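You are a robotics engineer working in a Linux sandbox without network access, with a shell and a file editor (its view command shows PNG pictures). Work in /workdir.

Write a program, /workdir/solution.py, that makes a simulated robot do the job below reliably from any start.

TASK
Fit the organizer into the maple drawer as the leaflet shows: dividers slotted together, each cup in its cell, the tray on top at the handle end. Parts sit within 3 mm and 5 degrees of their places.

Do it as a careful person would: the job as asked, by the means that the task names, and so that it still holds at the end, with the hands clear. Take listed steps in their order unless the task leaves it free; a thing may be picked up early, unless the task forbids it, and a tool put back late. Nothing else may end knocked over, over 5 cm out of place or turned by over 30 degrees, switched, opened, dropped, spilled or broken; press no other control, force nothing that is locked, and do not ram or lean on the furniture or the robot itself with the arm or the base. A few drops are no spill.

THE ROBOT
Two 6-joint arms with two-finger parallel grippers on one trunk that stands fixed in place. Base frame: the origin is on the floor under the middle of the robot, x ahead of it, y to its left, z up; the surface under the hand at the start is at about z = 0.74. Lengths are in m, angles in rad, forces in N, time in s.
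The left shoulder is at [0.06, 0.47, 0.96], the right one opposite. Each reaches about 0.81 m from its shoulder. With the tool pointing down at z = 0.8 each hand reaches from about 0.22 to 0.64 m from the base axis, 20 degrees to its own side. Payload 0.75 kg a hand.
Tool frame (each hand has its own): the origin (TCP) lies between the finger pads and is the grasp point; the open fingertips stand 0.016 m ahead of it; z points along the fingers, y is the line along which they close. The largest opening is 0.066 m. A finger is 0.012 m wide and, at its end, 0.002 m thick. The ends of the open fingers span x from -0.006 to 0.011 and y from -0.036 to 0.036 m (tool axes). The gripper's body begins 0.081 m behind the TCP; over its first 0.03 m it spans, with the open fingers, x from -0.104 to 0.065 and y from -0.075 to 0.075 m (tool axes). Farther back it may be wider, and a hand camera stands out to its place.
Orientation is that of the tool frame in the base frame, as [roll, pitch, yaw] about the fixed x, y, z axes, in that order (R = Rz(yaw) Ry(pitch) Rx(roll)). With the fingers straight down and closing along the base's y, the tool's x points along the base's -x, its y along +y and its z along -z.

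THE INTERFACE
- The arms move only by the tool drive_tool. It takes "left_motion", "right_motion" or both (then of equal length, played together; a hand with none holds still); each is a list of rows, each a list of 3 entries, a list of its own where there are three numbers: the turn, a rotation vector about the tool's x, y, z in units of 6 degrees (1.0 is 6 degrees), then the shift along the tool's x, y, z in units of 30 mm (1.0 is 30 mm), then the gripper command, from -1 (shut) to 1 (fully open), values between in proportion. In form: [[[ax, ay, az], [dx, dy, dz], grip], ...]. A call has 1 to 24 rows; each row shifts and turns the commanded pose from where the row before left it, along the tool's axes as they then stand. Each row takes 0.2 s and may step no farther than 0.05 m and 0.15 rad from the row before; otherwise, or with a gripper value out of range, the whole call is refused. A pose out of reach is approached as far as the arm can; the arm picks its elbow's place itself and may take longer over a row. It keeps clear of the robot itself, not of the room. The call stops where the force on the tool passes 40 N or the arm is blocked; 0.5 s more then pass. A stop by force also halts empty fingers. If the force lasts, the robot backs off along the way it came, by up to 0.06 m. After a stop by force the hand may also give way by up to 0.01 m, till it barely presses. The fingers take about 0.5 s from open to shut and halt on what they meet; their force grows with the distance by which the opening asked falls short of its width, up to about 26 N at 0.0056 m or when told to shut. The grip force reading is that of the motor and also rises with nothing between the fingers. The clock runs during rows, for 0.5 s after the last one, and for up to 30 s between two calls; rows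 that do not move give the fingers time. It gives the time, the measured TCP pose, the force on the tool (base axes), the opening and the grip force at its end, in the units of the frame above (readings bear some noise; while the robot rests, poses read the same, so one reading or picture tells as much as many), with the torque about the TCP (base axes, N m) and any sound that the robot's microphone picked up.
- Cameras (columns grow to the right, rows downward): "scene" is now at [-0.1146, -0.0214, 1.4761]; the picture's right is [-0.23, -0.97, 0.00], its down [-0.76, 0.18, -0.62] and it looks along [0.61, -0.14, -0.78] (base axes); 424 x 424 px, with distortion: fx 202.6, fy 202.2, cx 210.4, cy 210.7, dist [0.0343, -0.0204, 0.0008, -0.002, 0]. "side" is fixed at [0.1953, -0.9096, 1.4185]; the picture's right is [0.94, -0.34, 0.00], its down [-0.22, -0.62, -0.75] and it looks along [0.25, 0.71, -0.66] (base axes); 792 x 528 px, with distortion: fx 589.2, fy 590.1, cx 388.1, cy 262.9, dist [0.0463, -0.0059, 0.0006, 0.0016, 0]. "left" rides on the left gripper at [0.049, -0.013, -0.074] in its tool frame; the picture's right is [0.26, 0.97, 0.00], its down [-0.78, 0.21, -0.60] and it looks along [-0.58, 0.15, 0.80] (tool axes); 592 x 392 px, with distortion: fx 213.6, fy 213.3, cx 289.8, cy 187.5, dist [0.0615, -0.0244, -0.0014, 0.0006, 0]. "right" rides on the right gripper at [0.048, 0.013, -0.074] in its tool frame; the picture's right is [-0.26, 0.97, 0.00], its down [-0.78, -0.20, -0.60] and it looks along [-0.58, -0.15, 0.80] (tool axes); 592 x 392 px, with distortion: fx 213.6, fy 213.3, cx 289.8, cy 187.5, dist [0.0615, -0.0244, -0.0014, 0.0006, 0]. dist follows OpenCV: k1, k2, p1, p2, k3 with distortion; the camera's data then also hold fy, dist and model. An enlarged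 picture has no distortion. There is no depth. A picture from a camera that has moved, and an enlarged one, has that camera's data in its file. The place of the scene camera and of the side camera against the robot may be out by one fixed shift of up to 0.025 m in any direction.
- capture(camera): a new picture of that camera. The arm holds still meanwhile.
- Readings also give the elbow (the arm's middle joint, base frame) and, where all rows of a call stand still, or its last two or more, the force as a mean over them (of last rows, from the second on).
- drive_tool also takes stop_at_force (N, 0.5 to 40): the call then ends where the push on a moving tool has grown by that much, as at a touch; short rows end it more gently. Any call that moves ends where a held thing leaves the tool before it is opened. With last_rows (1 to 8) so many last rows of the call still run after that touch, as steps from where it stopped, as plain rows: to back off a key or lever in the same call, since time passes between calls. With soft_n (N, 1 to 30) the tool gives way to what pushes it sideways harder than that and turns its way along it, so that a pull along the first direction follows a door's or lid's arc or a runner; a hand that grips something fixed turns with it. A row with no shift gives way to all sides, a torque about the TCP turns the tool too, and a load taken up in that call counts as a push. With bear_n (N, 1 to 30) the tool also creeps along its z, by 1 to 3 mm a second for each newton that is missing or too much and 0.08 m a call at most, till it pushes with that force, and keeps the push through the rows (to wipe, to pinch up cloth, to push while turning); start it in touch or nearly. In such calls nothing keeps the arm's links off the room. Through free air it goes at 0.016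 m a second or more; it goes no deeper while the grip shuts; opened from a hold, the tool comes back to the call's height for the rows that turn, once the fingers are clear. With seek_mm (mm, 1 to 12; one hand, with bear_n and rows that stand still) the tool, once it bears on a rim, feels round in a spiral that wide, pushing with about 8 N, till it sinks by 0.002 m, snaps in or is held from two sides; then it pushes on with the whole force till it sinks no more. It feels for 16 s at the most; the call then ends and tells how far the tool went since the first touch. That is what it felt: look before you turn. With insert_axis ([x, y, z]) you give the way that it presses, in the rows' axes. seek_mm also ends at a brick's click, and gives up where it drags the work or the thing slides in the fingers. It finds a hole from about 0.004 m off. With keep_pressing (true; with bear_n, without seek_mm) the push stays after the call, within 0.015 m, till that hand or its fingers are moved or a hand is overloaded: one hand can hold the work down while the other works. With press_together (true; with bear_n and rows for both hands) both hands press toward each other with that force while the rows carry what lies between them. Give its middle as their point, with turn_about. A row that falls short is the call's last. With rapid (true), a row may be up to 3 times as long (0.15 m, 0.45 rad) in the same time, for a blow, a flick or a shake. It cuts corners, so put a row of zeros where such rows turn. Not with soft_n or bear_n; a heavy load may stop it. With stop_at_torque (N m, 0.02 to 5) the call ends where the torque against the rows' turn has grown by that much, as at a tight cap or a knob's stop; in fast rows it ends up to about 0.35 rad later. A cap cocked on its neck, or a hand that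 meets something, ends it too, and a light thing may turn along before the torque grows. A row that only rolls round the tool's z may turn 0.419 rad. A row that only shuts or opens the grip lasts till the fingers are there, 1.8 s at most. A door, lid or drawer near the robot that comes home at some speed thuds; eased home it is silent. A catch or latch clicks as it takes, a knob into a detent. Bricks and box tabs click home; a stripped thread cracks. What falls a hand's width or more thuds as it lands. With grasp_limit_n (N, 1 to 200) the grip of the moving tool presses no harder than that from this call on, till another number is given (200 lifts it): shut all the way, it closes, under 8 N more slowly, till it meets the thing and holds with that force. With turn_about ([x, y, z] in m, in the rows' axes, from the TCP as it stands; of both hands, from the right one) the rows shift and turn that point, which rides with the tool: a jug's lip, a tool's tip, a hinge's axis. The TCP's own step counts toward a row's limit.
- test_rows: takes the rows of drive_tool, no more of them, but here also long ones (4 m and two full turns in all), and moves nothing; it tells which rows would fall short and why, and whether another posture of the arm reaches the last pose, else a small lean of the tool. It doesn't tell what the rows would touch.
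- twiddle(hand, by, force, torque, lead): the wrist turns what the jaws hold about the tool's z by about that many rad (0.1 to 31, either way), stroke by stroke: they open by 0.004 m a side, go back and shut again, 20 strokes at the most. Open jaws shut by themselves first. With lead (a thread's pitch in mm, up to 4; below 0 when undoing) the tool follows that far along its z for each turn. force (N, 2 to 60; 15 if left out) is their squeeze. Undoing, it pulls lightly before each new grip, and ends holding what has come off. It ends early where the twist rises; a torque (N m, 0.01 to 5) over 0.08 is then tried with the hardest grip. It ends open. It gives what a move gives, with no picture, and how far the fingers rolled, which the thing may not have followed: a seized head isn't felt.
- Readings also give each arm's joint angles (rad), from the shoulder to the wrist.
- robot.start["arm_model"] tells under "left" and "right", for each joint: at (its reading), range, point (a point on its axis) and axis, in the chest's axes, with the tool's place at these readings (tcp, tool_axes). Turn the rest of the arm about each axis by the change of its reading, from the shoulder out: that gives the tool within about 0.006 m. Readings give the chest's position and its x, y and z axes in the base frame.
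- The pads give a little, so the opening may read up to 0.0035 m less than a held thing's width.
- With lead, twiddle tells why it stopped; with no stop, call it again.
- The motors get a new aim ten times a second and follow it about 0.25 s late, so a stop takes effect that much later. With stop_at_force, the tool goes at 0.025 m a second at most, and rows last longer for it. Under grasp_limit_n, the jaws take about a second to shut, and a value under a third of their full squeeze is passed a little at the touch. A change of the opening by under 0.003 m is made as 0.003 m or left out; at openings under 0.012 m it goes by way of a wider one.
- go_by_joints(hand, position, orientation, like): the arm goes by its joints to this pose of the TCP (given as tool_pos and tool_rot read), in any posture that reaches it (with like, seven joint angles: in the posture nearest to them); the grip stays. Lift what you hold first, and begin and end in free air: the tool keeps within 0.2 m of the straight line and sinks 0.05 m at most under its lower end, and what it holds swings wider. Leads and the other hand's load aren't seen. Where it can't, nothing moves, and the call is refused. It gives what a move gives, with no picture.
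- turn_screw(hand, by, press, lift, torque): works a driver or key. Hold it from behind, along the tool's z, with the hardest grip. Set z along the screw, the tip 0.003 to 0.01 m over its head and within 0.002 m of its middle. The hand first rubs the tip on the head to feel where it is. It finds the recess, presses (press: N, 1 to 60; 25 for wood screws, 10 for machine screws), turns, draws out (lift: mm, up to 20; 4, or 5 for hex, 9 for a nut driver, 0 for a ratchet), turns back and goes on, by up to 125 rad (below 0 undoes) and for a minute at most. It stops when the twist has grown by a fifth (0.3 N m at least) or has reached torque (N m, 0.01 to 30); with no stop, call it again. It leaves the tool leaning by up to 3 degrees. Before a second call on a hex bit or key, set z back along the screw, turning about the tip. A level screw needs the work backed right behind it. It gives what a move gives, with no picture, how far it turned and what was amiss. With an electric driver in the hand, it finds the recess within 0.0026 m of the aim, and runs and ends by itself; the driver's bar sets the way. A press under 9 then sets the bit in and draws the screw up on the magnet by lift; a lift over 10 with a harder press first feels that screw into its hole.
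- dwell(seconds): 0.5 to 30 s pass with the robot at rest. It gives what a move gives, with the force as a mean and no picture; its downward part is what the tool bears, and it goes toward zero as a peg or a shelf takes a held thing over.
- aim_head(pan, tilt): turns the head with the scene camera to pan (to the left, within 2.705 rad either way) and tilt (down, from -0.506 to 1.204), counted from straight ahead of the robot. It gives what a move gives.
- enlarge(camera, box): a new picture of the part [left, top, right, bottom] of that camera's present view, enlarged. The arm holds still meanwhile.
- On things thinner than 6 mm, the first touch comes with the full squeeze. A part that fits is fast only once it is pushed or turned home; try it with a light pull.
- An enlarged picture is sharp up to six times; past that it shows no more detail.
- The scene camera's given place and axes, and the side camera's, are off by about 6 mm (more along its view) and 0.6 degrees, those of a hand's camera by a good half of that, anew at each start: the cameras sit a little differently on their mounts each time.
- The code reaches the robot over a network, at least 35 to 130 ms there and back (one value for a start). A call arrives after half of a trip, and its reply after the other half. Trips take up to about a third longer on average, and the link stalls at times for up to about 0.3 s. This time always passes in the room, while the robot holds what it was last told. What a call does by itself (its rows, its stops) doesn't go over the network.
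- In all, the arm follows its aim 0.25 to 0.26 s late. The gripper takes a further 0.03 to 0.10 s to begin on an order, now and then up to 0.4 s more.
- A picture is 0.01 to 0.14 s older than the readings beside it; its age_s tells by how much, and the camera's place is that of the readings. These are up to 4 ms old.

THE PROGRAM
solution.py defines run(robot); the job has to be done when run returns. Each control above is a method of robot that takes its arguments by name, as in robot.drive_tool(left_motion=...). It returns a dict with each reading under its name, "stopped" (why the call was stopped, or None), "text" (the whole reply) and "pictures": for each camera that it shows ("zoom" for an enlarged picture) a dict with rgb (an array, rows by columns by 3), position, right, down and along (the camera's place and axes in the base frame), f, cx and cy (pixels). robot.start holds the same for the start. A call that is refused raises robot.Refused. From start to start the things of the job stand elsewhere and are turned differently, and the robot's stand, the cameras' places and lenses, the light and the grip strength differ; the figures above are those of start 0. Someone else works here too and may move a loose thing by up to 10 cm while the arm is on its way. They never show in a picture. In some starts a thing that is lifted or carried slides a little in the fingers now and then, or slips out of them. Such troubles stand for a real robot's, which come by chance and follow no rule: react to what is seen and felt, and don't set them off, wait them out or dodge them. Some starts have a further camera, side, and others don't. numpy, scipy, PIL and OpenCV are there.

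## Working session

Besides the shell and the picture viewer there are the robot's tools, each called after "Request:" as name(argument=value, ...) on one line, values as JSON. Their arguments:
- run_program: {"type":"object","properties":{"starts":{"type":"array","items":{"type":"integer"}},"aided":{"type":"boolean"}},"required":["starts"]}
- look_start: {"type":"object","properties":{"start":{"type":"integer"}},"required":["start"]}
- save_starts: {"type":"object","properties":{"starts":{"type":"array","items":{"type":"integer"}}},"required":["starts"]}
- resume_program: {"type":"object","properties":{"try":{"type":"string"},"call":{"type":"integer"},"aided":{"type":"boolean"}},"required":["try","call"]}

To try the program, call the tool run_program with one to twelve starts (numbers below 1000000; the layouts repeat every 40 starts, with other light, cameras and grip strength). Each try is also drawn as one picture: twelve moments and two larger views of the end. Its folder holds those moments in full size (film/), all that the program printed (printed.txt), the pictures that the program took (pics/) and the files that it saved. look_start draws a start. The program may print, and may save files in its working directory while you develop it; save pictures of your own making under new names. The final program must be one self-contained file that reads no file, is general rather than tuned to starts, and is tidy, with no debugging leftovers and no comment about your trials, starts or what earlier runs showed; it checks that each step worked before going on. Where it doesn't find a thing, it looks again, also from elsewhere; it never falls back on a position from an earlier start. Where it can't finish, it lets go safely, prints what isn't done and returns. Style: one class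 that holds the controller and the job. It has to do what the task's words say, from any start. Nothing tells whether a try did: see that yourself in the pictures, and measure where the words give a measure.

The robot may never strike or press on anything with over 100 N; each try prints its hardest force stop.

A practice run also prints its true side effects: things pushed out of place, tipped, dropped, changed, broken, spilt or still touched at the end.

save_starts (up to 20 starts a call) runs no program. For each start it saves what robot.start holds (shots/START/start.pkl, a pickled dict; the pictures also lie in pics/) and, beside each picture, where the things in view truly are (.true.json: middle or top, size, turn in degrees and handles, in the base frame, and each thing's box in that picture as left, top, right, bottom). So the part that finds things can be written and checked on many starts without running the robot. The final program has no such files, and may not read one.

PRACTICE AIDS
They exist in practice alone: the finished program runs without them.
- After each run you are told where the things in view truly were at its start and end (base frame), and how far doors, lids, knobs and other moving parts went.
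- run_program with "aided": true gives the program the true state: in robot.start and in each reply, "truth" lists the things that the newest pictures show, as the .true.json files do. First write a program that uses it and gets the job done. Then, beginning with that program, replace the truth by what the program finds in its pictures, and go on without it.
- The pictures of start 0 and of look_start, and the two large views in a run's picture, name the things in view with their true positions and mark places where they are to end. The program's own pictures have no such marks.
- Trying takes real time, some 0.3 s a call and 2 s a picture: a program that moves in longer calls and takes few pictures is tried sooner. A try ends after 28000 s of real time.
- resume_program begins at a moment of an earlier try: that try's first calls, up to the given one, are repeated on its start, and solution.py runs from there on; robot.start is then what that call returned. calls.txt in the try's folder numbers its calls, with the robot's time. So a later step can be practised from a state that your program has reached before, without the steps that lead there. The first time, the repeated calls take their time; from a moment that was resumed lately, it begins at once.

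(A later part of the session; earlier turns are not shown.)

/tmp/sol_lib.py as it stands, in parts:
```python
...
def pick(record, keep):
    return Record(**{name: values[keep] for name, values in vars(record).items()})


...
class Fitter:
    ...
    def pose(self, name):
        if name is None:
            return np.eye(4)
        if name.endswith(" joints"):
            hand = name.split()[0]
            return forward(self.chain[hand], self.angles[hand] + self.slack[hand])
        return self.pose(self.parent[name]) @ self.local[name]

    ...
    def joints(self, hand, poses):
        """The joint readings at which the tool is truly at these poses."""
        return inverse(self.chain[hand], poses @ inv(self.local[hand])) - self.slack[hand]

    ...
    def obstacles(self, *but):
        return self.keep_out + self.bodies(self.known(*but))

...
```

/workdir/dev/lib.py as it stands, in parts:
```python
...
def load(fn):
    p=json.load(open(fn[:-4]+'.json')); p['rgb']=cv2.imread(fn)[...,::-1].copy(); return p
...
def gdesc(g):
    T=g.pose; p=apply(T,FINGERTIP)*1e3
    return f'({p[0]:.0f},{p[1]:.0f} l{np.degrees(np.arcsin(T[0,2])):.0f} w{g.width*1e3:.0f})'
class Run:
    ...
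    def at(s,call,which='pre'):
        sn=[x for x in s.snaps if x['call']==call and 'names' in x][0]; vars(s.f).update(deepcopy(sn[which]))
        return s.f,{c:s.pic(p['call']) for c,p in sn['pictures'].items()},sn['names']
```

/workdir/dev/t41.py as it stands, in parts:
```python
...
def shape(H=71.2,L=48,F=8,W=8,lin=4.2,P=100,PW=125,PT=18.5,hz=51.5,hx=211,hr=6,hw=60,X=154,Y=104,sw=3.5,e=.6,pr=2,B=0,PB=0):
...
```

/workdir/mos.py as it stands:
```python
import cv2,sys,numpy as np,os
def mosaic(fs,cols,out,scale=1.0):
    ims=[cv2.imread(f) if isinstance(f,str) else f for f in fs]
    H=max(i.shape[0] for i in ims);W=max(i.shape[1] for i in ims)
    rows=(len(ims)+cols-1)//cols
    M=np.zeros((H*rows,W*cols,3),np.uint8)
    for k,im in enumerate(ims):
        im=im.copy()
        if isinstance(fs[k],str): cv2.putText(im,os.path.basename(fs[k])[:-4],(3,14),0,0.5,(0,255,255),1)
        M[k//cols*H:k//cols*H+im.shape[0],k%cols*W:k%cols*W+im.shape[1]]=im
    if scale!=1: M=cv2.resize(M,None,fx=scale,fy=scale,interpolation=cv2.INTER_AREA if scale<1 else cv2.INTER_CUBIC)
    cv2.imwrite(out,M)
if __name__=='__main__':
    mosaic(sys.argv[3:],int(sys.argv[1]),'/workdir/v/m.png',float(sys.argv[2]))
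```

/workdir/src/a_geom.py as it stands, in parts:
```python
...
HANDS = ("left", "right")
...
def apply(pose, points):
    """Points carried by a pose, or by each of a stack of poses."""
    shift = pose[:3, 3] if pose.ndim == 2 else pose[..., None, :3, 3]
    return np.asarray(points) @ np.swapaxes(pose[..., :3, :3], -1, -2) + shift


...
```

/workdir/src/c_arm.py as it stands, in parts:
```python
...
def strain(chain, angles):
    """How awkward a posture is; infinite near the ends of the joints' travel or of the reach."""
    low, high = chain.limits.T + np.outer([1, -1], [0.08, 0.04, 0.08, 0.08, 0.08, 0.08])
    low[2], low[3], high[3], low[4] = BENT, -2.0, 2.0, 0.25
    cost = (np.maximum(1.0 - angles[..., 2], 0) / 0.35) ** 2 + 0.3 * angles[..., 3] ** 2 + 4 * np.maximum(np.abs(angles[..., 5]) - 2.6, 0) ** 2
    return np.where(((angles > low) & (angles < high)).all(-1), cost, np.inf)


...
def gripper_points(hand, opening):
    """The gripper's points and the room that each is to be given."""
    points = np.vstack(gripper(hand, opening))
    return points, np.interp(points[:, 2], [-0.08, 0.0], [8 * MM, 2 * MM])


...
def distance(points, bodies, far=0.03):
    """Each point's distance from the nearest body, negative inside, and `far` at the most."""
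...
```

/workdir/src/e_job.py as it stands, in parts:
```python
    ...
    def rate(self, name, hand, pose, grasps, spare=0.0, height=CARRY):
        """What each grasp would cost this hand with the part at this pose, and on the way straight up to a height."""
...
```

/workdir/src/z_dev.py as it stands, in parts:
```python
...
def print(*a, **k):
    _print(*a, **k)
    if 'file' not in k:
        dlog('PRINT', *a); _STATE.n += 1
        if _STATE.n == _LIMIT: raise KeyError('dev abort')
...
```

```bash
cd /workdir; for r in 172 177 181 186; do echo == $r; sed -n '/DROP/,$p' runs/022_start$r/dev.txt | grep -v ' mv \|travel\|jaws\|FORGET\|INSTALL\|ENTER\|LET_GO\|INSPECT' | sed -E 's/\[[-0-9, ]{40,}\]/[..]/; s/rel .*vs/vs/; s/first /f/; s/ divider//' | awk '/DROP/{show=1} /PUT/{show=0; print} show' | cut -c1-150 | grep -v 'look.*= 0\.[0-5]' | head -42; done
```

```text
== 172
[73] DROP flong 0.05 -0.003 0.27
[75] PRINT flong: it slipped out of the fingers
[81] LOCATE ['flong'] t=153.0
[84]   look 10.5s slr fld:74/81/85 = 0.78 [..] inn [0.52 0.28 0.77]   vs truth [-1 -8  2] tilt 90
[87]   look 0.3s slr fld:79/76/87 = 0.79 [61, 61] inn [-0.1 -0.  -0.1  0.   0.  -0. ]   vs truth [-1 -7  2] tilt 90
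[87] PLAN flong 0.9s cost 8.0 left tip [-120.   -1.   20.] z [ 0.17 -0.98  0.  ] w 40 > tip [ 0.  0. 17.] z [ 0.  0. -1.] w 6 at [0.41 0.05 0.94]
[87] GRASP ['flong', 'left'] t=153.0
[92]   look 0.8s slr fld:72/67/87 = 0.72 [63, 62] inn [ 0.4 -0.   0.   0.  -0.1 -0. ]   vs truth [-1 -7  2] tilt 90
[96]   look 1.0s slr fld:76/70/69 = 0.71 [63, 58] inn [ 0.1 -0.1  0.  -0.1  0.  -0. ]   vs truth [-1 -8  2] tilt 90
[101]   look 0.4s slr fld:76/74/78 = 0.74 [57, 66] inn [ 0.9 -0.8 -0.3 -0.1 -0.   0. ]   vs truth [ 0 -7  1] tilt 90
[104] PLAN flong 0.4s cost 5.6 left tip [-120.   -2.   20.] z [ 0.17 -0.98 -0.  ] w 0 > tip [ 0.  0. 17.] z [ 0.  0. -1.] w 6 at [0.41 0.05 0.94]
[104] HAND_OVER ['flong'] t=182.5
[108]   look 0.8s slr fld:82/61/90 = 0.76 [89, 86] inn [-0.1 -1.3 -0.8 -0.7  0.4  0.1]   vs truth [-1 -6  0] tilt 41
[108] GRASP ['flong', 'right'] t=187.4
[114]   look 0.6s slr fld:78/70/54 = 0.65 [43, 44] inn [ 1.6 -0.3  0.1 -0.3 -0.1 -0.2]   vs truth [-1 -7  0] tilt 41
[118]   look 1.6s slr fld:84/69/53 = 0.65 [46, 46] inn [-0.  -0.1 -0.1 -0.  -0.  -0. ]   vs truth [-1 -7  0] tilt 41
[128] PLAN flong 0.0s cost 0.0 right tip [-1.  0. 17.] z [ 0. -0. -1.] w 0 z 0.008
[128] PUT ['flong'] t=212.1
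[216] PUT ['second long'] t=338.6
[281] DROP fcross 0.045 0.001 -0.34
[283] PRINT fcross: it slipped out of the fingers
[290] LOCATE ['fcross'] t=443.3
[293]   look 10.5s slr fcd:84/68/0 = 0.74 [..] inn [0.53 0.19 0.76]   vs truth [ 0 -7  0] tilt 90
[331]   look 0.6s slr fcd:84/71/0 = 0.75 [62, 62] inn [ 0.2 -0.4  0.3  0.1  0.1  0.1]   vs truth [ 0 -7  1] tilt 90
[331] SHOVE ['fcross'] t=496.2
[341] PRINT fcross: no way to carry it
[344] LOCATE ['fcross'] t=523.4
[347]   look 6.8s slr fcd:82/60/0 = 0.69 [..] inn [0.54 0.18 0.76]   vs truth [ 0 -6  0] tilt 90
[388]   look 0.5s slr fcd:87/61/0 = 0.72 [55, 56] inn [ 0.2  0.1  0.2 -0.1 -0.  -0. ]   vs truth [ 1 -6  0] tilt 90
[388] SHOVE ['fcross'] t=588.1
[401] PRINT fcross: no way to carry it
[404] LOCATE ['fcross'] t=622.2
[407]   look 13.6s slr fcd:85/60/0 = 0.70 [..] inn [0.54 0.18 0.76]   vs truth [ 0 -6  1] tilt 90
[438]   look 1.3s slr fcd:99/88/53 = 0.79 [40, 52] inn [ 0.76 -0.11  0.76]   vs truth [ 212 -318    7] tilt 90
[441]   look 0.6s slr fcd:98/94/51 = 0.80 [41, 38] inn [ 0.8 -0.1  1.6 -0.   0.  -0. ]   vs truth [ 210 -319    8] tilt 90
[441] SHOVE ['fcross'] t=682.9
[441] PRINT fcross: no way to touch it
[444]   look 1.0s slr fcd:99/90/50 = 0.78 [53, 57] inn [-0.   0.1  1.3 -0.   0.3  0.1]   vs truth [ 210 -319    9] tilt 90
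[444] SHOVE ['fcross'] t=682.9
[444] PRINT fcross: no way to touch it
[447]   look 0.9s slr fcd:98/92/49 = 0.79 [43, 28] inn [ 0.6 -0.1  1.4 -0.   0.1 -0. ]   vs truth [ 208 -320   10] tilt 90
[447] SHOVE ['fcross'] t=682.9
== 177
[78] DROP flong 0.064 -0.002 0.27
[80] PRINT flong: it slipped out of the fingers
[87] LOCATE ['flong'] t=175.1
[90]   look 13.1s slr fld:76/62/66 = 0.67 [..] inn [0.56 0.3  0.76]   vs truth [-1 -4  1] tilt 90
[130]   look 0.6s slr fld:78/54/71 = 0.66 [63, 67] inn [-0.3  0.2  0.1 -0.   0.1 -0.1]   vs truth [-1 -4  1] tilt 90
[130] PLAN flong 1.9s cost 8.0 left tip [-40.  -1.  20.] z [ 0.42 -0.91  0.  ] w 40 > tip [10.  0. 17.] z [-0.17  0.   -0.98] w 6 at [ 0.38 -0.08  0.9
[130] GRASP ['flong', 'left'] t=231.4
[135]   look 0.5s slr fld:67/66/69 = 0.66 [47, 48] inn [-0.4  0.9  0.3 -0.1 -0.1 -0. ]   vs truth [-2 -5  2] tilt 90
[139]   look 0.5s slr fld:64/56/67 = 0.61 [47, 46] inn [-0.1  0.3  0.2  0.  -0.  -0. ]   vs truth [-2 -5  2] tilt 90
[143]   look 0.6s slr fld:70/51/69 = 0.62 [44, 46] inn [ 0.3 -0.5 -0.4 -0.1 -0.   0.1]   vs truth [-2 -4  2] tilt 90
[145] PRINT flong: the fingers didn't close on it
[151] LOCATE ['flong'] t=259.6
[154]   look 15.0s slr fld:79/76/75 = 0.76 [..] inn [0.56 0.31 0.77]   vs truth [-1 -4  1] tilt 90
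[157]   look 0.4s slr fld:77/68/72 = 0.71 [82, 80] inn [ 0.3 -0.1 -0.1 -0.1  0.  -0. ]   vs truth [-1 -4  1] tilt 90
[157] PLAN flong 0.8s cost 8.6 left tip [-120.   -1.   20.] z [ 0.09 -1.    0.  ] w 40 > tip [10.  0. 17.] z [-0.17  0.   -0.98] w 6 at [0.34 0.02 0.9
[157] GRASP ['flong', 'left'] t=259.6
[171]   look 0.4s slr fld:78/55/70 = 0.66 [39, 37] inn [ 0.   0.3  0.  -0.  -0.  -0. ]   vs truth [-1 -4  1] tilt 90
[174] PLAN flong 0.7s cost 5.7 left tip [-120.   -2.   20.] z [ 0.09 -1.    0.  ] w 0 > tip [10.  0. 17.] z [-0.17  0.   -0.98] w 6 at [0.34 0.02 0.9 
[174] HAND_OVER ['flong'] t=296.3
[180]   look 0.9s slr fld:89/38/77 = 0.67 [108, 104] inn [ 0.8 -6.8 -0.  -0.2  0.4 -2.3]   vs truth [-2 -3  0] tilt 21
[180] GRASP ['flong', 'right'] t=311.5
[186]   look 0.5s slr fld:79/46/61 = 0.61 [52, 55] inn [-0.3 -0.4 -0.5 -0.1  0.  -0. ]   vs truth [-2 -2  0] tilt 21
[190]   look 0.5s slr fld:81/47/61 = 0.62 [61, 56] inn [-0.  -0.1 -0.  -0.1  0.   0. ]   vs truth [-2 -3  1] tilt 21
[194]   look 0.4s slr fld:77/49/63 = 0.62 [48, 50] inn [-0.   0.   0.1  0.1 -0.1  0. ]   vs truth [-2 -3  1] tilt 21
[200] PLAN flong 0.0s cost 0.1 right tip [ 9.  0. 17.] z [-0.18 -0.   -0.98] w 0 z 0.008
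[200] PUT ['flong'] t=339.9
[290] PUT ['second long'] t=462.3
[358] DROP fcross 0.059 -0.001 0.3
[360] PRINT fcross: it slipped out of the fingers
[367] LOCATE ['fcross'] t=570.5
[406] LOCATE ['fcross'] t=621.4
[409]   look 15.1s slr fcd:70/70/93 = 0.72 [..] inn [0.54 0.2  0.74]   vs truth [ 0 -3  0] tilt 90
[448]   look 0.6s slr fcd:73/62/94 = 0.70 [80, 81] inn [-1.2  1.7  0.3  0.4  0.1 -0.2]   vs truth [-1 -3  1] tilt 90
[448] SHOVE ['fcross'] t=678.5
[458] PRINT fcross: no way to carry it
[461] LOCATE ['fcross'] t=705.1
[464]   look 10.6s slr fcd:87/66/100 = 0.78 [..] inn [0.54 0.2  0.74]   vs truth [-1 -4  1] tilt 90
[467]   look 0.4s slr fcd:89/58/100 = 0.76 [70, 70] inn [-0.2  0.2  0.1  0.1  0.1  0. ]   vs truth [-1 -4  2] tilt 90
[467] SHOVE ['fcross'] t=705.1
[477] PRINT fcross: no way to carry it
[480] LOCATE ['fcross'] t=743.2
[483]   look 11.8s slr fcd:88/66/93 = 0.78 [..] inn [0.54 0.2  0.74]   vs truth [-1 -3  1] tilt 90
== 181
[78] DROP flong 0.041 -0.004 0.38
[80] PRINT flong: it slipped out of the fingers
[87] LOCATE ['flong'] t=174.0
[90]   look 15.7s slr fld:76/57/83 = 0.69 [..] inn [0.57 0.32 0.76]   vs truth [0 1 1] tilt 90
[128]   look 0.8s slr fld:74/50/74 = 0.64 [60, 60] inn [ 0.2 -0.3  0.   0.2 -0.   0. ]   vs truth [0 1 1] tilt 90
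[128] PLAN flong 0.8s cost 8.4 left tip [-120.   -1.   20.] z [ 0.17 -0.98  0.  ] w 40 > tip [10.  0. 17.] z [-0.34  0.   -0.94] w 6 at [0.4  0.06 0.9
[128] GRASP ['flong', 'left'] t=232.7
[133]   look 0.8s slr fld:53/65/80 = 0.64 [55, 55] inn [-0.7  0.9  0.2 -0.1  0.  -0.1]   vs truth [-1  1  2] tilt 90
[137]   look 0.5s slr fld:56/60/74 = 0.62 [57, 58] inn [-0.5  0.4  0.  -0.1 -0.  -0. ]   vs truth [-1  1  2] tilt 90
[144] PLAN flong 0.4s cost 6.1 left tip [-118.   -1.   20.] z [ 0.17 -0.99 -0.  ] w 0 > tip [10.  0. 17.] z [-0.34  0.   -0.94] w 6 at [0.4  0.06 0.96
[144] HAND_OVER ['flong'] t=250.5
[148]   look 0.9s slr fld:82/60/90 = 0.76 [80, 87] inn [ 6.7 -3.8 -0.8 -0.4  0.1 -0.1]   vs truth [ 1 -2  1] tilt 42
[148] GRASP ['flong', 'right'] t=255.4
[153]   look 1.0s slr fld:70/62/58 = 0.62 [41, 42] inn [ 0.2 -0.3 -0.1 -0.1 -0.  -0. ]   vs truth [ 1 -2  1] tilt 42
[157]   look 0.7s slr fld:90/61/56 = 0.67 [49, 45] inn [ 0.1 -0.3 -0.  -0.2 -0.  -0. ]   vs truth [ 1 -3  1] tilt 42
[161]   look 0.7s slr fld:89/57/55 = 0.64 [39, 38] inn [ 0.1 -0.1 -0.2  0.1  0.1  0. ]   vs truth [ 1 -3  0] tilt 42
[166] PLAN flong 0.0s cost 0.1 right tip [ 9.  0. 18.] z [-0.34 -0.   -0.94] w 0 z 0.008
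[166] PUT ['flong'] t=279.2
[264] PUT ['second long'] t=429.4
[324] DROP fcross 0.068 0.002 0.35
[326] PRINT fcross: it slipped out of the fingers
[333] LOCATE ['fcross'] t=533.6
[373] LOCATE ['fcross'] t=583.1
[416] LOCATE ['fcross'] t=643.6
[441]   look 2.9s slr fcd:65/68/52 = 0.61 [47, 10, -172, -53, -51] inn [ 0.46 -0.03  0.75]   vs truth [-115 -246    0] tilt 90
[453] PRINT fcross: no sight of the first cross divider
[458] LOCATE ['fcross'] t=705.8
[502] LOCATE ['fcross'] t=774.3
[546] LOCATE ['fcross'] t=845.9
[572]   look 3.2s slr fcd:81/63/51 = 0.64 [52, 50, -171, -169, 38] inn [ 0.46 -0.1   0.74]   vs truth [-114 -312   -5] tilt 90
[589]   look 1.2s slr fcd:77/66/47 = 0.63 [46, 40] inn [ 1.3 -0.   0.5  0.  -1.   0. ]   vs truth [-114 -311   -5] tilt 90
[589] SHOVE ['fcross'] t=926.1
[600] PRINT fcross: no way to carry it
[603] LOCATE ['fcross'] t=956.0
[639]   look 3.0s slr fcd:95/25/61 = 0.60 [38, 59, 41, 28, 42] inn [ 0.85 -0.23  0.76]   vs truth [ 270 -444    7] tilt 90
[644]   look 1.9s slr fcd:93/58/86 = 0.78 [32, -185, 46] inn [ 0.85 -0.16  0.76]   vs truth [ 269 -372    7] tilt 90
[649] SHOVE ['fcross'] t=1039.2
[649] PRINT fcross: no way to touch it
[652] SHOVE ['fcross'] t=1039.2
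[652] PRINT fcross: no way to touch it
[655] SHOVE ['fcross'] t=1039.2
[655] PRINT fcross: no way to touch it
== 186
[76] DROP flong 0.059 -0.001 -0.32
[78] PRINT flong: it slipped out of the fingers
[84] LOCATE ['flong'] t=167.3
[87]   look 12.2s slr fld:67/74/82 = 0.73 [..] inn [0.5  0.25 0.77]   vs truth [-1 -2  2] tilt 90
[127]   look 1.4s slr fld:63/82/82 = 0.75 [78, 78] inn [-0.3  0.2  0.  -0.   0.   0. ]   vs truth [-1 -2  2] tilt 90
[127] SHOVE ['flong'] t=234.2
[137] PRINT flong: no way to carry it
[140] LOCATE ['flong'] t=264.2
[143]   look 13.6s slr fld:56/45/86 = 0.62 [..] inn [0.51 0.24 0.77]   vs truth [-2 -2  2] tilt 90
[183] LOCATE ['flong'] t=348.6
[186]   look 12.8s slr fld:58/47/87 = 0.63 [..] inn [0.51 0.24 0.77]   vs truth [-3 -2  3] tilt 90
[228]   look 1.4s slr fld:59/44/83 = 0.61 [72, 72] inn [ 1.5  1.5 -0.1  0.2  0.  -0.1]   vs truth [-1 -2  1] tilt 90
[228] PLAN flong 1.7s cost 9.7 left tip [-140.    1.   20.] z [0. 1. 0.] w 40 > tip [ 0.  0. 17.] z [ 0.  0. -1.] w 6 at [ 0.28 -0.13  0.91]
[228] GRASP ['flong', 'left'] t=431.0
[238] PRINT flong: the first long divider isn't where it was
[245] LOCATE ['flong'] t=456.5
[248]   look 15.8s slr fld:55/46/83 = 0.60 [..] inn [0.51 0.24 0.77]   vs truth [-2 -2  2] tilt 90
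[281]   look 1.7s slr fld:61/99/27 = 0.62 [-162, -188] inn [0.49 0.49 0.73]   vs truth [ 11 199 -49] tilt 0
[285]   look 1.7s slr fld:62/97/32 = 0.63 [-184, -138] inn [0.62 0.52 0.69]   vs truth [136 205 -56] tilt 0
[287] LOCATE ['flong'] t=563.5
[290]   look 13.6s slr fld:56/43/86 = 0.61 [..] inn [0.51 0.24 0.77]   vs truth [-2 -2  2] tilt 90
[328] LOCATE ['flong'] t=647.5
[331]   look 12.7s slr fld:58/44/88 = 0.63 [..] inn [0.51 0.24 0.76]   vs truth [-2 -2  1] tilt 90
[372]   look 0.7s slr fld:59/48/86 = 0.63 [74, 73] inn [-0.4 -0.8  0.2 -0.1 -0.   0.1]   vs truth [-2 -2  2] tilt 90
[372] PLAN flong 0.6s cost 10.0 left tip [-140.    1.   20.] z [-0.09  1.    0.  ] w 40 > tip [ 0.  0. 17.] z [ 0.  0. -1.] w 6 at [ 0.29 -0.1   0.9 ]
[372] GRASP ['flong', 'left'] t=742.3
[389] PLAN flong 0.4s cost 5.6 left tip [-141.    2.   20.] z [-0.09  1.   -0.  ] w 0 > tip [ 0.  0. 17.] z [ 0.  0. -1.] w 6 at [ 0.29 -0.1   0.9 ]
[389] HAND_OVER ['flong'] t=765.3
[395]   look 0.9s slr fld:82/65/68 = 0.71 [81, 80] inn [-0.2 13.8  1.4  0.1 -0.4  5.7]   vs truth [ 1 -3  1] tilt 66
[395] GRASP ['flong', 'right'] t=778.6
[414] PLAN flong 0.0s cost 0.0 right tip [ 1. -0. 19.] z [ 0.  0. -1.] w 0 z 0.008
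[414] PUT ['flong'] t=811.4
[503] PUT ['second long'] t=949.6
[565] DROP fcross 0.046 -0.004 0.25
[567] PRINT fcross: it slipped out of the fingers
[573] LOCATE ['fcross'] t=1045.7
[576]   look 11.6s slr fcd:78/67/92 = 0.78 [..] inn [0.53 0.18 0.76]   vs truth [-1  1  0] tilt 23
[579]   look 0.4s slr fcd:80/66/92 = 0.78 [90, 91] inn [-0.2 -0.1  0.1 -0.1 -0.  -0. ]   vs truth [-1  0  0] tilt 23
[579] SHOVE ['fcross'] t=1045.7
[593] PRINT fcross: no way to carry it
[596] LOCATE ['fcross'] t=1096.8
[599]   look 12.0s slr fcd:71/54/100 = 0.62 [..] inn [0.54 0.17 0.78]   vs truth [-1  0 -1] tilt 160
```

```bash
cd /workdir; python - <<'EOF'
import cv2,numpy as np
ims=[cv2.imread(f'runs/022_start{s}/fit{c}.jpg') for s,c in ((172,388),(177,483),(186,228),(181,336))]
W=max(i.shape[1] for i in ims)
im=np.vstack([cv2.copyMakeBorder(i,0,0,0,W-i.shape[1],0) for i in ims]); k=1500/W; cv2.imwrite('/tmp/v.png',cv2.resize(im,None,fx=k,fy=k,interpolation=cv2.INTER_AREA)); print(im.shape)
EOF
cat > dev/t48.py <<'EOF'
from lib import *
for arg in sys.argv[1:]:
  run,call=arg.split(':'); R=Run(run); f,pics,names=R.at(int(call),'post'); n=names[0]; G=f.grasps[f.kind[n]]; P=f.pose(n); print(arg,np.round(P[:3,3],3),np.round(P[:3,2],2))
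  for h in HANDS:
    tools=P@G.pose
    st=strain(f.chain[h],f.joints(h,tools))
    gap=np.zeros(len(st)); who=[]
    for i in range(len(st)):
        pts,room=gripper_points(h,G.opening[i]); d=distance(apply(tools[i],pts),f.obstacles(n),.014)-room; gap[i]=d.min(); who.append(pts[d.argmin()])
    r=f.rate(n,h,P,G,0,0.04)
    print(h,'reachable',np.isfinite(st).sum(),'free',(gap>0).sum(),'both',(np.isfinite(st)&(gap>0)).sum(),'rated',np.isfinite(r).sum())
    if h=='left':
      for i in np.argsort(-gap-np.where(np.isfinite(st),0,-1))[:4]: print('  ',gdesc(pick(G,i)),np.round(gap[i]*1e3,1),np.round(who[i]*1e3),np.round(st[i],1),np.round(r[i],1))
EOF
cd dev; python t48.py 022_start172:331 022_start172:388 022_start177:448 022_start177:486 022_start186:127 022_start186:579
```

```text
(2544, 2412, 3)
022_start172:331 [0.532 0.19  0.764] [-0.09  1.   -0.01]
left reachable 292 free 0 both 0 rated 0
   (80,1 l5 w40) -1.0 [  0. -32.  16.] 0.7 inf
   (80,1 l10 w40) -1.4 [  0. -32.  16.] 0.1 inf
   (80,1 l45 w40) -1.5 [10. 32. 16.] 0.5 inf
   (60,1 l40 w40) -1.7 [10. 30. 16.] 0.4 inf
right reachable 0 free 0 both 0 rated 0
022_start172:388 [0.535 0.185 0.763] [-0.11  0.99 -0.01]
left reachable 283 free 0 both 0 rated 0
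   (80,1 l35 w40) -3.9 [10. 30. 16.] 0.2 inf
   (80,1 l30 w40) -3.9 [  0. -30.  16.] 0.1 inf
   (80,1 l30 w40) -3.9 [10. 30. 16.] 0.1 inf
   (80,1 l25 w40) -3.9 [  0. -30.  16.] 0.1 inf
right reachable 0 free 0 both 0 rated 0
022_start177:448 [0.539 0.195 0.745] [-0.15 -0.99 -0.01]
left reachable 174 free 0 both 0 rated 0
   (-80,-1 l45 w40) -4.5 [11. 34. 10.] 1.2 inf
   (20,-1 l50 w40) -4.5 [ 4. 30. 16.] 1.1 inf
   (-20,-1 l45 w40) -4.5 [ 4. 30. 16.] 1.0 inf
   (0,-1 l45 w40) -4.5 [ 4. 30. 16.] 0.9 inf
right reachable 0 free 0 both 0 rated 0
022_start177:486 [0.54  0.202 0.745] [-0.15 -0.99 -0.01]
left reachable 174 free 0 both 0 rated 0
   (20,-1 l50 w40) -4.3 [ 6. 32. 16.] 1.2 inf
   (0,-1 l45 w40) -4.4 [  4. -32.  16.] 1.0 inf
   (20,-1 l35 w40) -4.5 [  4. -32.  16.] 0.3 inf
   (20,-1 l35 w40) -4.5 [ 6. 32. 16.] 0.2 inf
right reachable 0 free 0 both 0 rated 0
022_start186:127 [0.498 0.252 0.765] [-0.41  0.91  0.01]
left reachable 786 free 0 both 0 rated 0
   (140,1 l0 w40) -4.5 [  0. -30.  16.] 0.2 inf
   (140,1 l0 w40) -4.5 [10. 30. 16.] 0.5 inf
   (-80,1 l0 w40) -4.5 [  0. -31.  16.] 0.0 inf
   (-80,1 l0 w40) -4.5 [10. 31. 16.] 0.0 inf
right reachable 0 free 0 both 0 rated 0
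022_start186:579 [0.531 0.181 0.759] [ 0.09 -0.38  0.92]
left reachable 331 free 211 both 48 rated 39
   (90,0 l40 w6) 6.0 [-21. -77. -91.] 0.9 0.8
   (90,0 l40 w6) 6.0 [-21. -77. -91.] 0.6 0.5
   (10,0 l25 w6) 6.0 [-21. -77. -91.] 0.4 0.6
   (10,0 l20 w6) 6.0 [-21. -77. -91.] 0.9 inf
right reachable 15 free 208 both 0 rated 0
```

View /tmp/v.png

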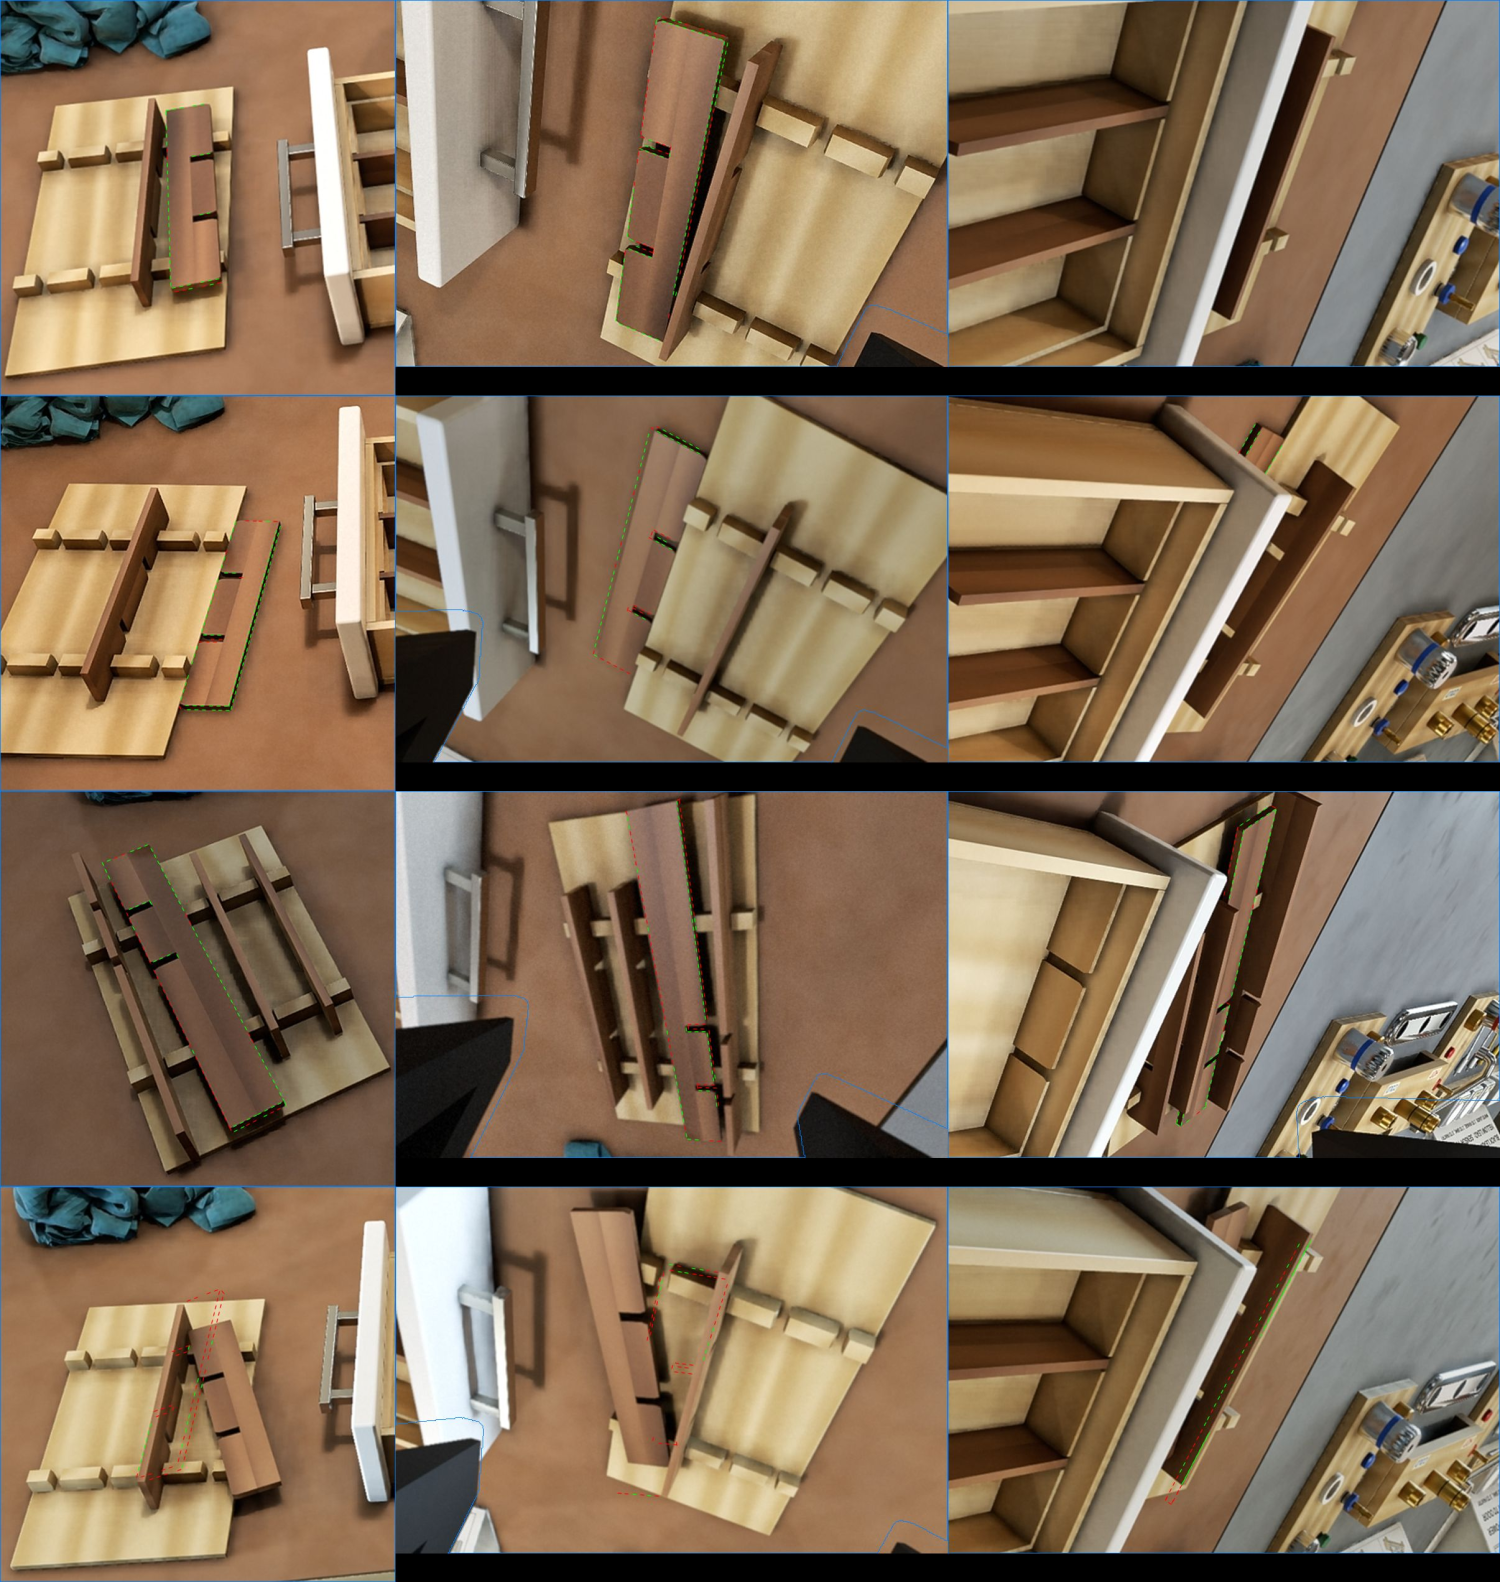

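```bash
cd /workdir; for r in 172:331 172:388 177:448 186:127; do s=${r%:*}; c=${r#*:}; sed -n "/^\[$c\] SHOVE/,/PRINT/p" runs/022_start$s/dev.txt | grep ' mv \|REPLY' | cut -c1-120; echo; done; grep -h 'look' runs/022_start181/dev.txt | awk -F'look' '{print $1 $2}' | grep -v 'look 0\.' | sed -E 's/\[[-0-9, ]{40,}\]/[..]/' | awk '$2+0>8' | cut -c1-120; python - <<'EOF'
import pickle,numpy as np
L=pickle.load(open('/workdir/runs/022_start172/log.pkl','rb'))['log']
for i in list(range(332,339))+list(range(390,399)):
    n,k,r=L[i]; print(i+1,n,r.get('left_tool_pos'),r.get('left_contact_force'))
EOF
```

```text
[333]     mv l n16 d338.0 err [ 1.8 -1.6  1.7] q [  0   6 -18   2  11  -4] w 0.0
[334]     mv l n5 d50.0 err [ 0.3 -0.9  3. ] q [ 0 -4 -3  2  5  7] w 0.0
[335]     mv l n2 d3.1 err [-0.2 -0.   0.7] q [ 0 -1  0  0  2  3] w 0.0
[336]     mv l n6 d16.8 err [-0.  -0.2  6.3] q [  0 -12   0   2  10  -3] w 0.0
[337]     mv l n9 d31.2 err [7.  6.3 9.5] q [-15 -18   1  -5   0  -3] w 0.0
[338]     mv l n6 d60.2 err [-2.5 -0.5 -2.5] q [ 1  0  8  6 -2 -5] w 0.0
[339]     mv l n6 d60.1 err [-0.4 -1.5  0.2] q [ 1 -1  1  5 -4 -4] w 0.0
[340]     mv l n16 d307.1 err [-1.2  0.3 -2.6] q [-1 -1  8  3 -1 -6] w 0.0

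[390]     mv l n16 d340.9 err [-1.4 -2.6 -0.2] q [  5  -7  13   1 -15   1] w 0.0
[391]     mv l n5 d48.1 err [-1.5  1.  -2.9] q [-1  4  3  1  1  2] w 0.0
[392]     mv l n2 d3.4 err [ 5.9 -2.6  5.6] q [ -1   1 -22  -1   2  -2] w 0.0
[393]     mv l n2 d8.6 err [ 2.6 -2.6  3. ] q [ -1  -1 -10   7  -1   3] w 0.0
[394]     mv l n2 d4.8 err [ 0.9  0.9 -0.7] q [-1 -1  4 -3 -7  2] w 0.0
[395]     mv l n2 d1.4 err [ 1.1 -1.8  1.5] q [ 0  1 -7  7  2 -1] w 0.0
[396]     mv l n6 d17.7 err [ 1.3 -1.   6.9] q [  0 -13   1   2   2   1] w 0.0
[397]     mv l n9 d30.5 err [ 9.   7.3 10.1] q [-18 -20   3  -4  -7  -4] w 0.0
[398]     mv l n6 d60.2 err [-1.7 -1.2 -0.5] q [  3  -8  16   2 -13  -2] w 0.0
[399]     mv l n6 d60.1 err [-0.2 -0.7 -1.7] q [ 1  1  4  1 -6  0] w 0.0
[400]     mv l n16 d311.3 err [ 3.2 -0.5 -1.6] q [-3 10 -3  3 -6 -4] w 0.0

[450]     mv l n17 d368.5 err [ 1.6 -2.7  0.3] q [  4  11 -22  -3  10  -6] w 0.0
[451]     mv l n5 d48.6 err [-0.1 -1.3  1.6] q [ 0 -6  6  6 -7  4] w 0.0
[452]     mv l n2 d2.1 err [-0.2 -0.  -0.5] q [ 0  3 -4  0  4 -7] w 0.0
[453]     mv l n5 d15.5 err [ 1.  -0.4  6. ] q [  0 -11   0  -1   5  -3] w 0.0
[454]     mv l n9 d31.5 err [ 0.1 -9.1  9.3] q [ 12 -16  -3   9  -1   0] w 0.0
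[455]     mv l n6 d60.0 err [-1.5  1.4 -0.2] q [ -1  -9  18  -1 -10   0] w 0.0
[456]     mv l n6 d60.0 err [-0.4  1.3 -1. ] q [-2 -3 10  1 -6 -1] w 0.0
[457]     mv l n16 d316.6 err [ 1.4  0.3 -1. ] q [-4  8 -5  3  5 -6] w 0.0

[129]     mv l n15 d305.0 err [0.6 0.7 1.7] q [-1 -4  1 -3  0  3] w 0.0
[130]     mv l n5 d49.9 err [-0.4 -1.5  0.2] q [ 1  0 -1  6  1 -2] w 0.0
[131]     mv l n2 d1.5 err [ 0.3  0.3 -0.6] q [-4 -1  3  8 -6 -1] w 0.0
[132]     mv l n5 d15.5 err [1.7 0.7 6.2] q [ -2 -13   0  -1   5  -1] w 0.0
[133]     mv l n9 d31.6 err [7.8 4.9 9.4] q [-16 -14 -10  -1   8  -6] w 0.0
[134]     mv l n6 d60.2 err [-0.8 -1.3 -1.2] q [ 3  0  4  1 -6 -3] w 0.0
[135]     mv l n6 d60.2 err [-1.2 -0.4 -0.4] q [ 0  1 -1  4  5 -4] w 0.0
[136]     mv l n15 d270.4 err [-0.2  0.  -0.4] q [ 0  1  0  0  1 -1] w 0.0

[90]    15.7s slr fld:76/57/83 = 0.69 [..] inn [0.57 0.32 0.76]   vs truth [0 1 1] tilt 90
[336]    8.5s slr fcd:21/22/67 = 0.36 [..] inn [0.57 0.27 0.78]   vs truth [  2 -19  26] tilt 0
[419]    8.5s slr fcd:35/32/5 = 0.24 [..] inn [0.57 0.27 0.79]   vs truth [ 1 13 37] tilt 0
[505]    8.8s slr fcd:29/32/61 = 0.35 [..] inn [0.56 0.22 0.77]   vs truth [ -2 -15   6] tilt 90
[606]    10.3s slr fcd:72/31/26 = 0.42 [..] inn [ 0.47 -0.09  0.81]   vs truth [ -87 -305   68] tilt 90
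333 drive_tool [0.5319, 0.22, 0.8411] [-9.9, 6.2, -0.4]
334 drive_tool [0.5301, 0.2201, 0.7942] [1.3, -0.7, 2.8]
335 drive_tool [0.5296, 0.221, 0.7919] [1.5, -0.9, 2.6]
336 drive_tool [0.5296, 0.2206, 0.7814] [-8.6, 4.6, 10.4]
337 drive_tool [0.5396, 0.1974, 0.7812] [-8.3, 8.1, 10.0]
338 drive_tool [0.5375, 0.1975, 0.8389] [0.1, 0.5, -5.0]
339 drive_tool [0.5368, 0.1967, 0.8992] [0.6, -0.6, -4.8]
391 drive_tool [0.5307, 0.2176, 0.7875] [-8.4, 3.3, 2.8]
392 drive_tool [0.5381, 0.214, 0.796] [-0.1, 0.3, -4.2]
393 drive_tool [0.5348, 0.214, 0.7934] [9.0, -4.5, -0.9]
394 drive_tool [0.5331, 0.2175, 0.7897] [2.2, -1.4, -0.2]
395 drive_tool [0.5333, 0.2148, 0.7919] [-4.3, 2.1, 0.6]
396 drive_tool [0.5334, 0.2154, 0.7812] [-5.2, 3.1, 11.7]
397 drive_tool [0.5444, 0.1941, 0.7811] [-8.8, 8.8, 11.1]
398 drive_tool [0.5431, 0.1934, 0.8408] [2.9, -1.8, -4.5]
399 drive_tool [0.5416, 0.1939, 0.8992] [0.8, -0.4, -4.6]
```

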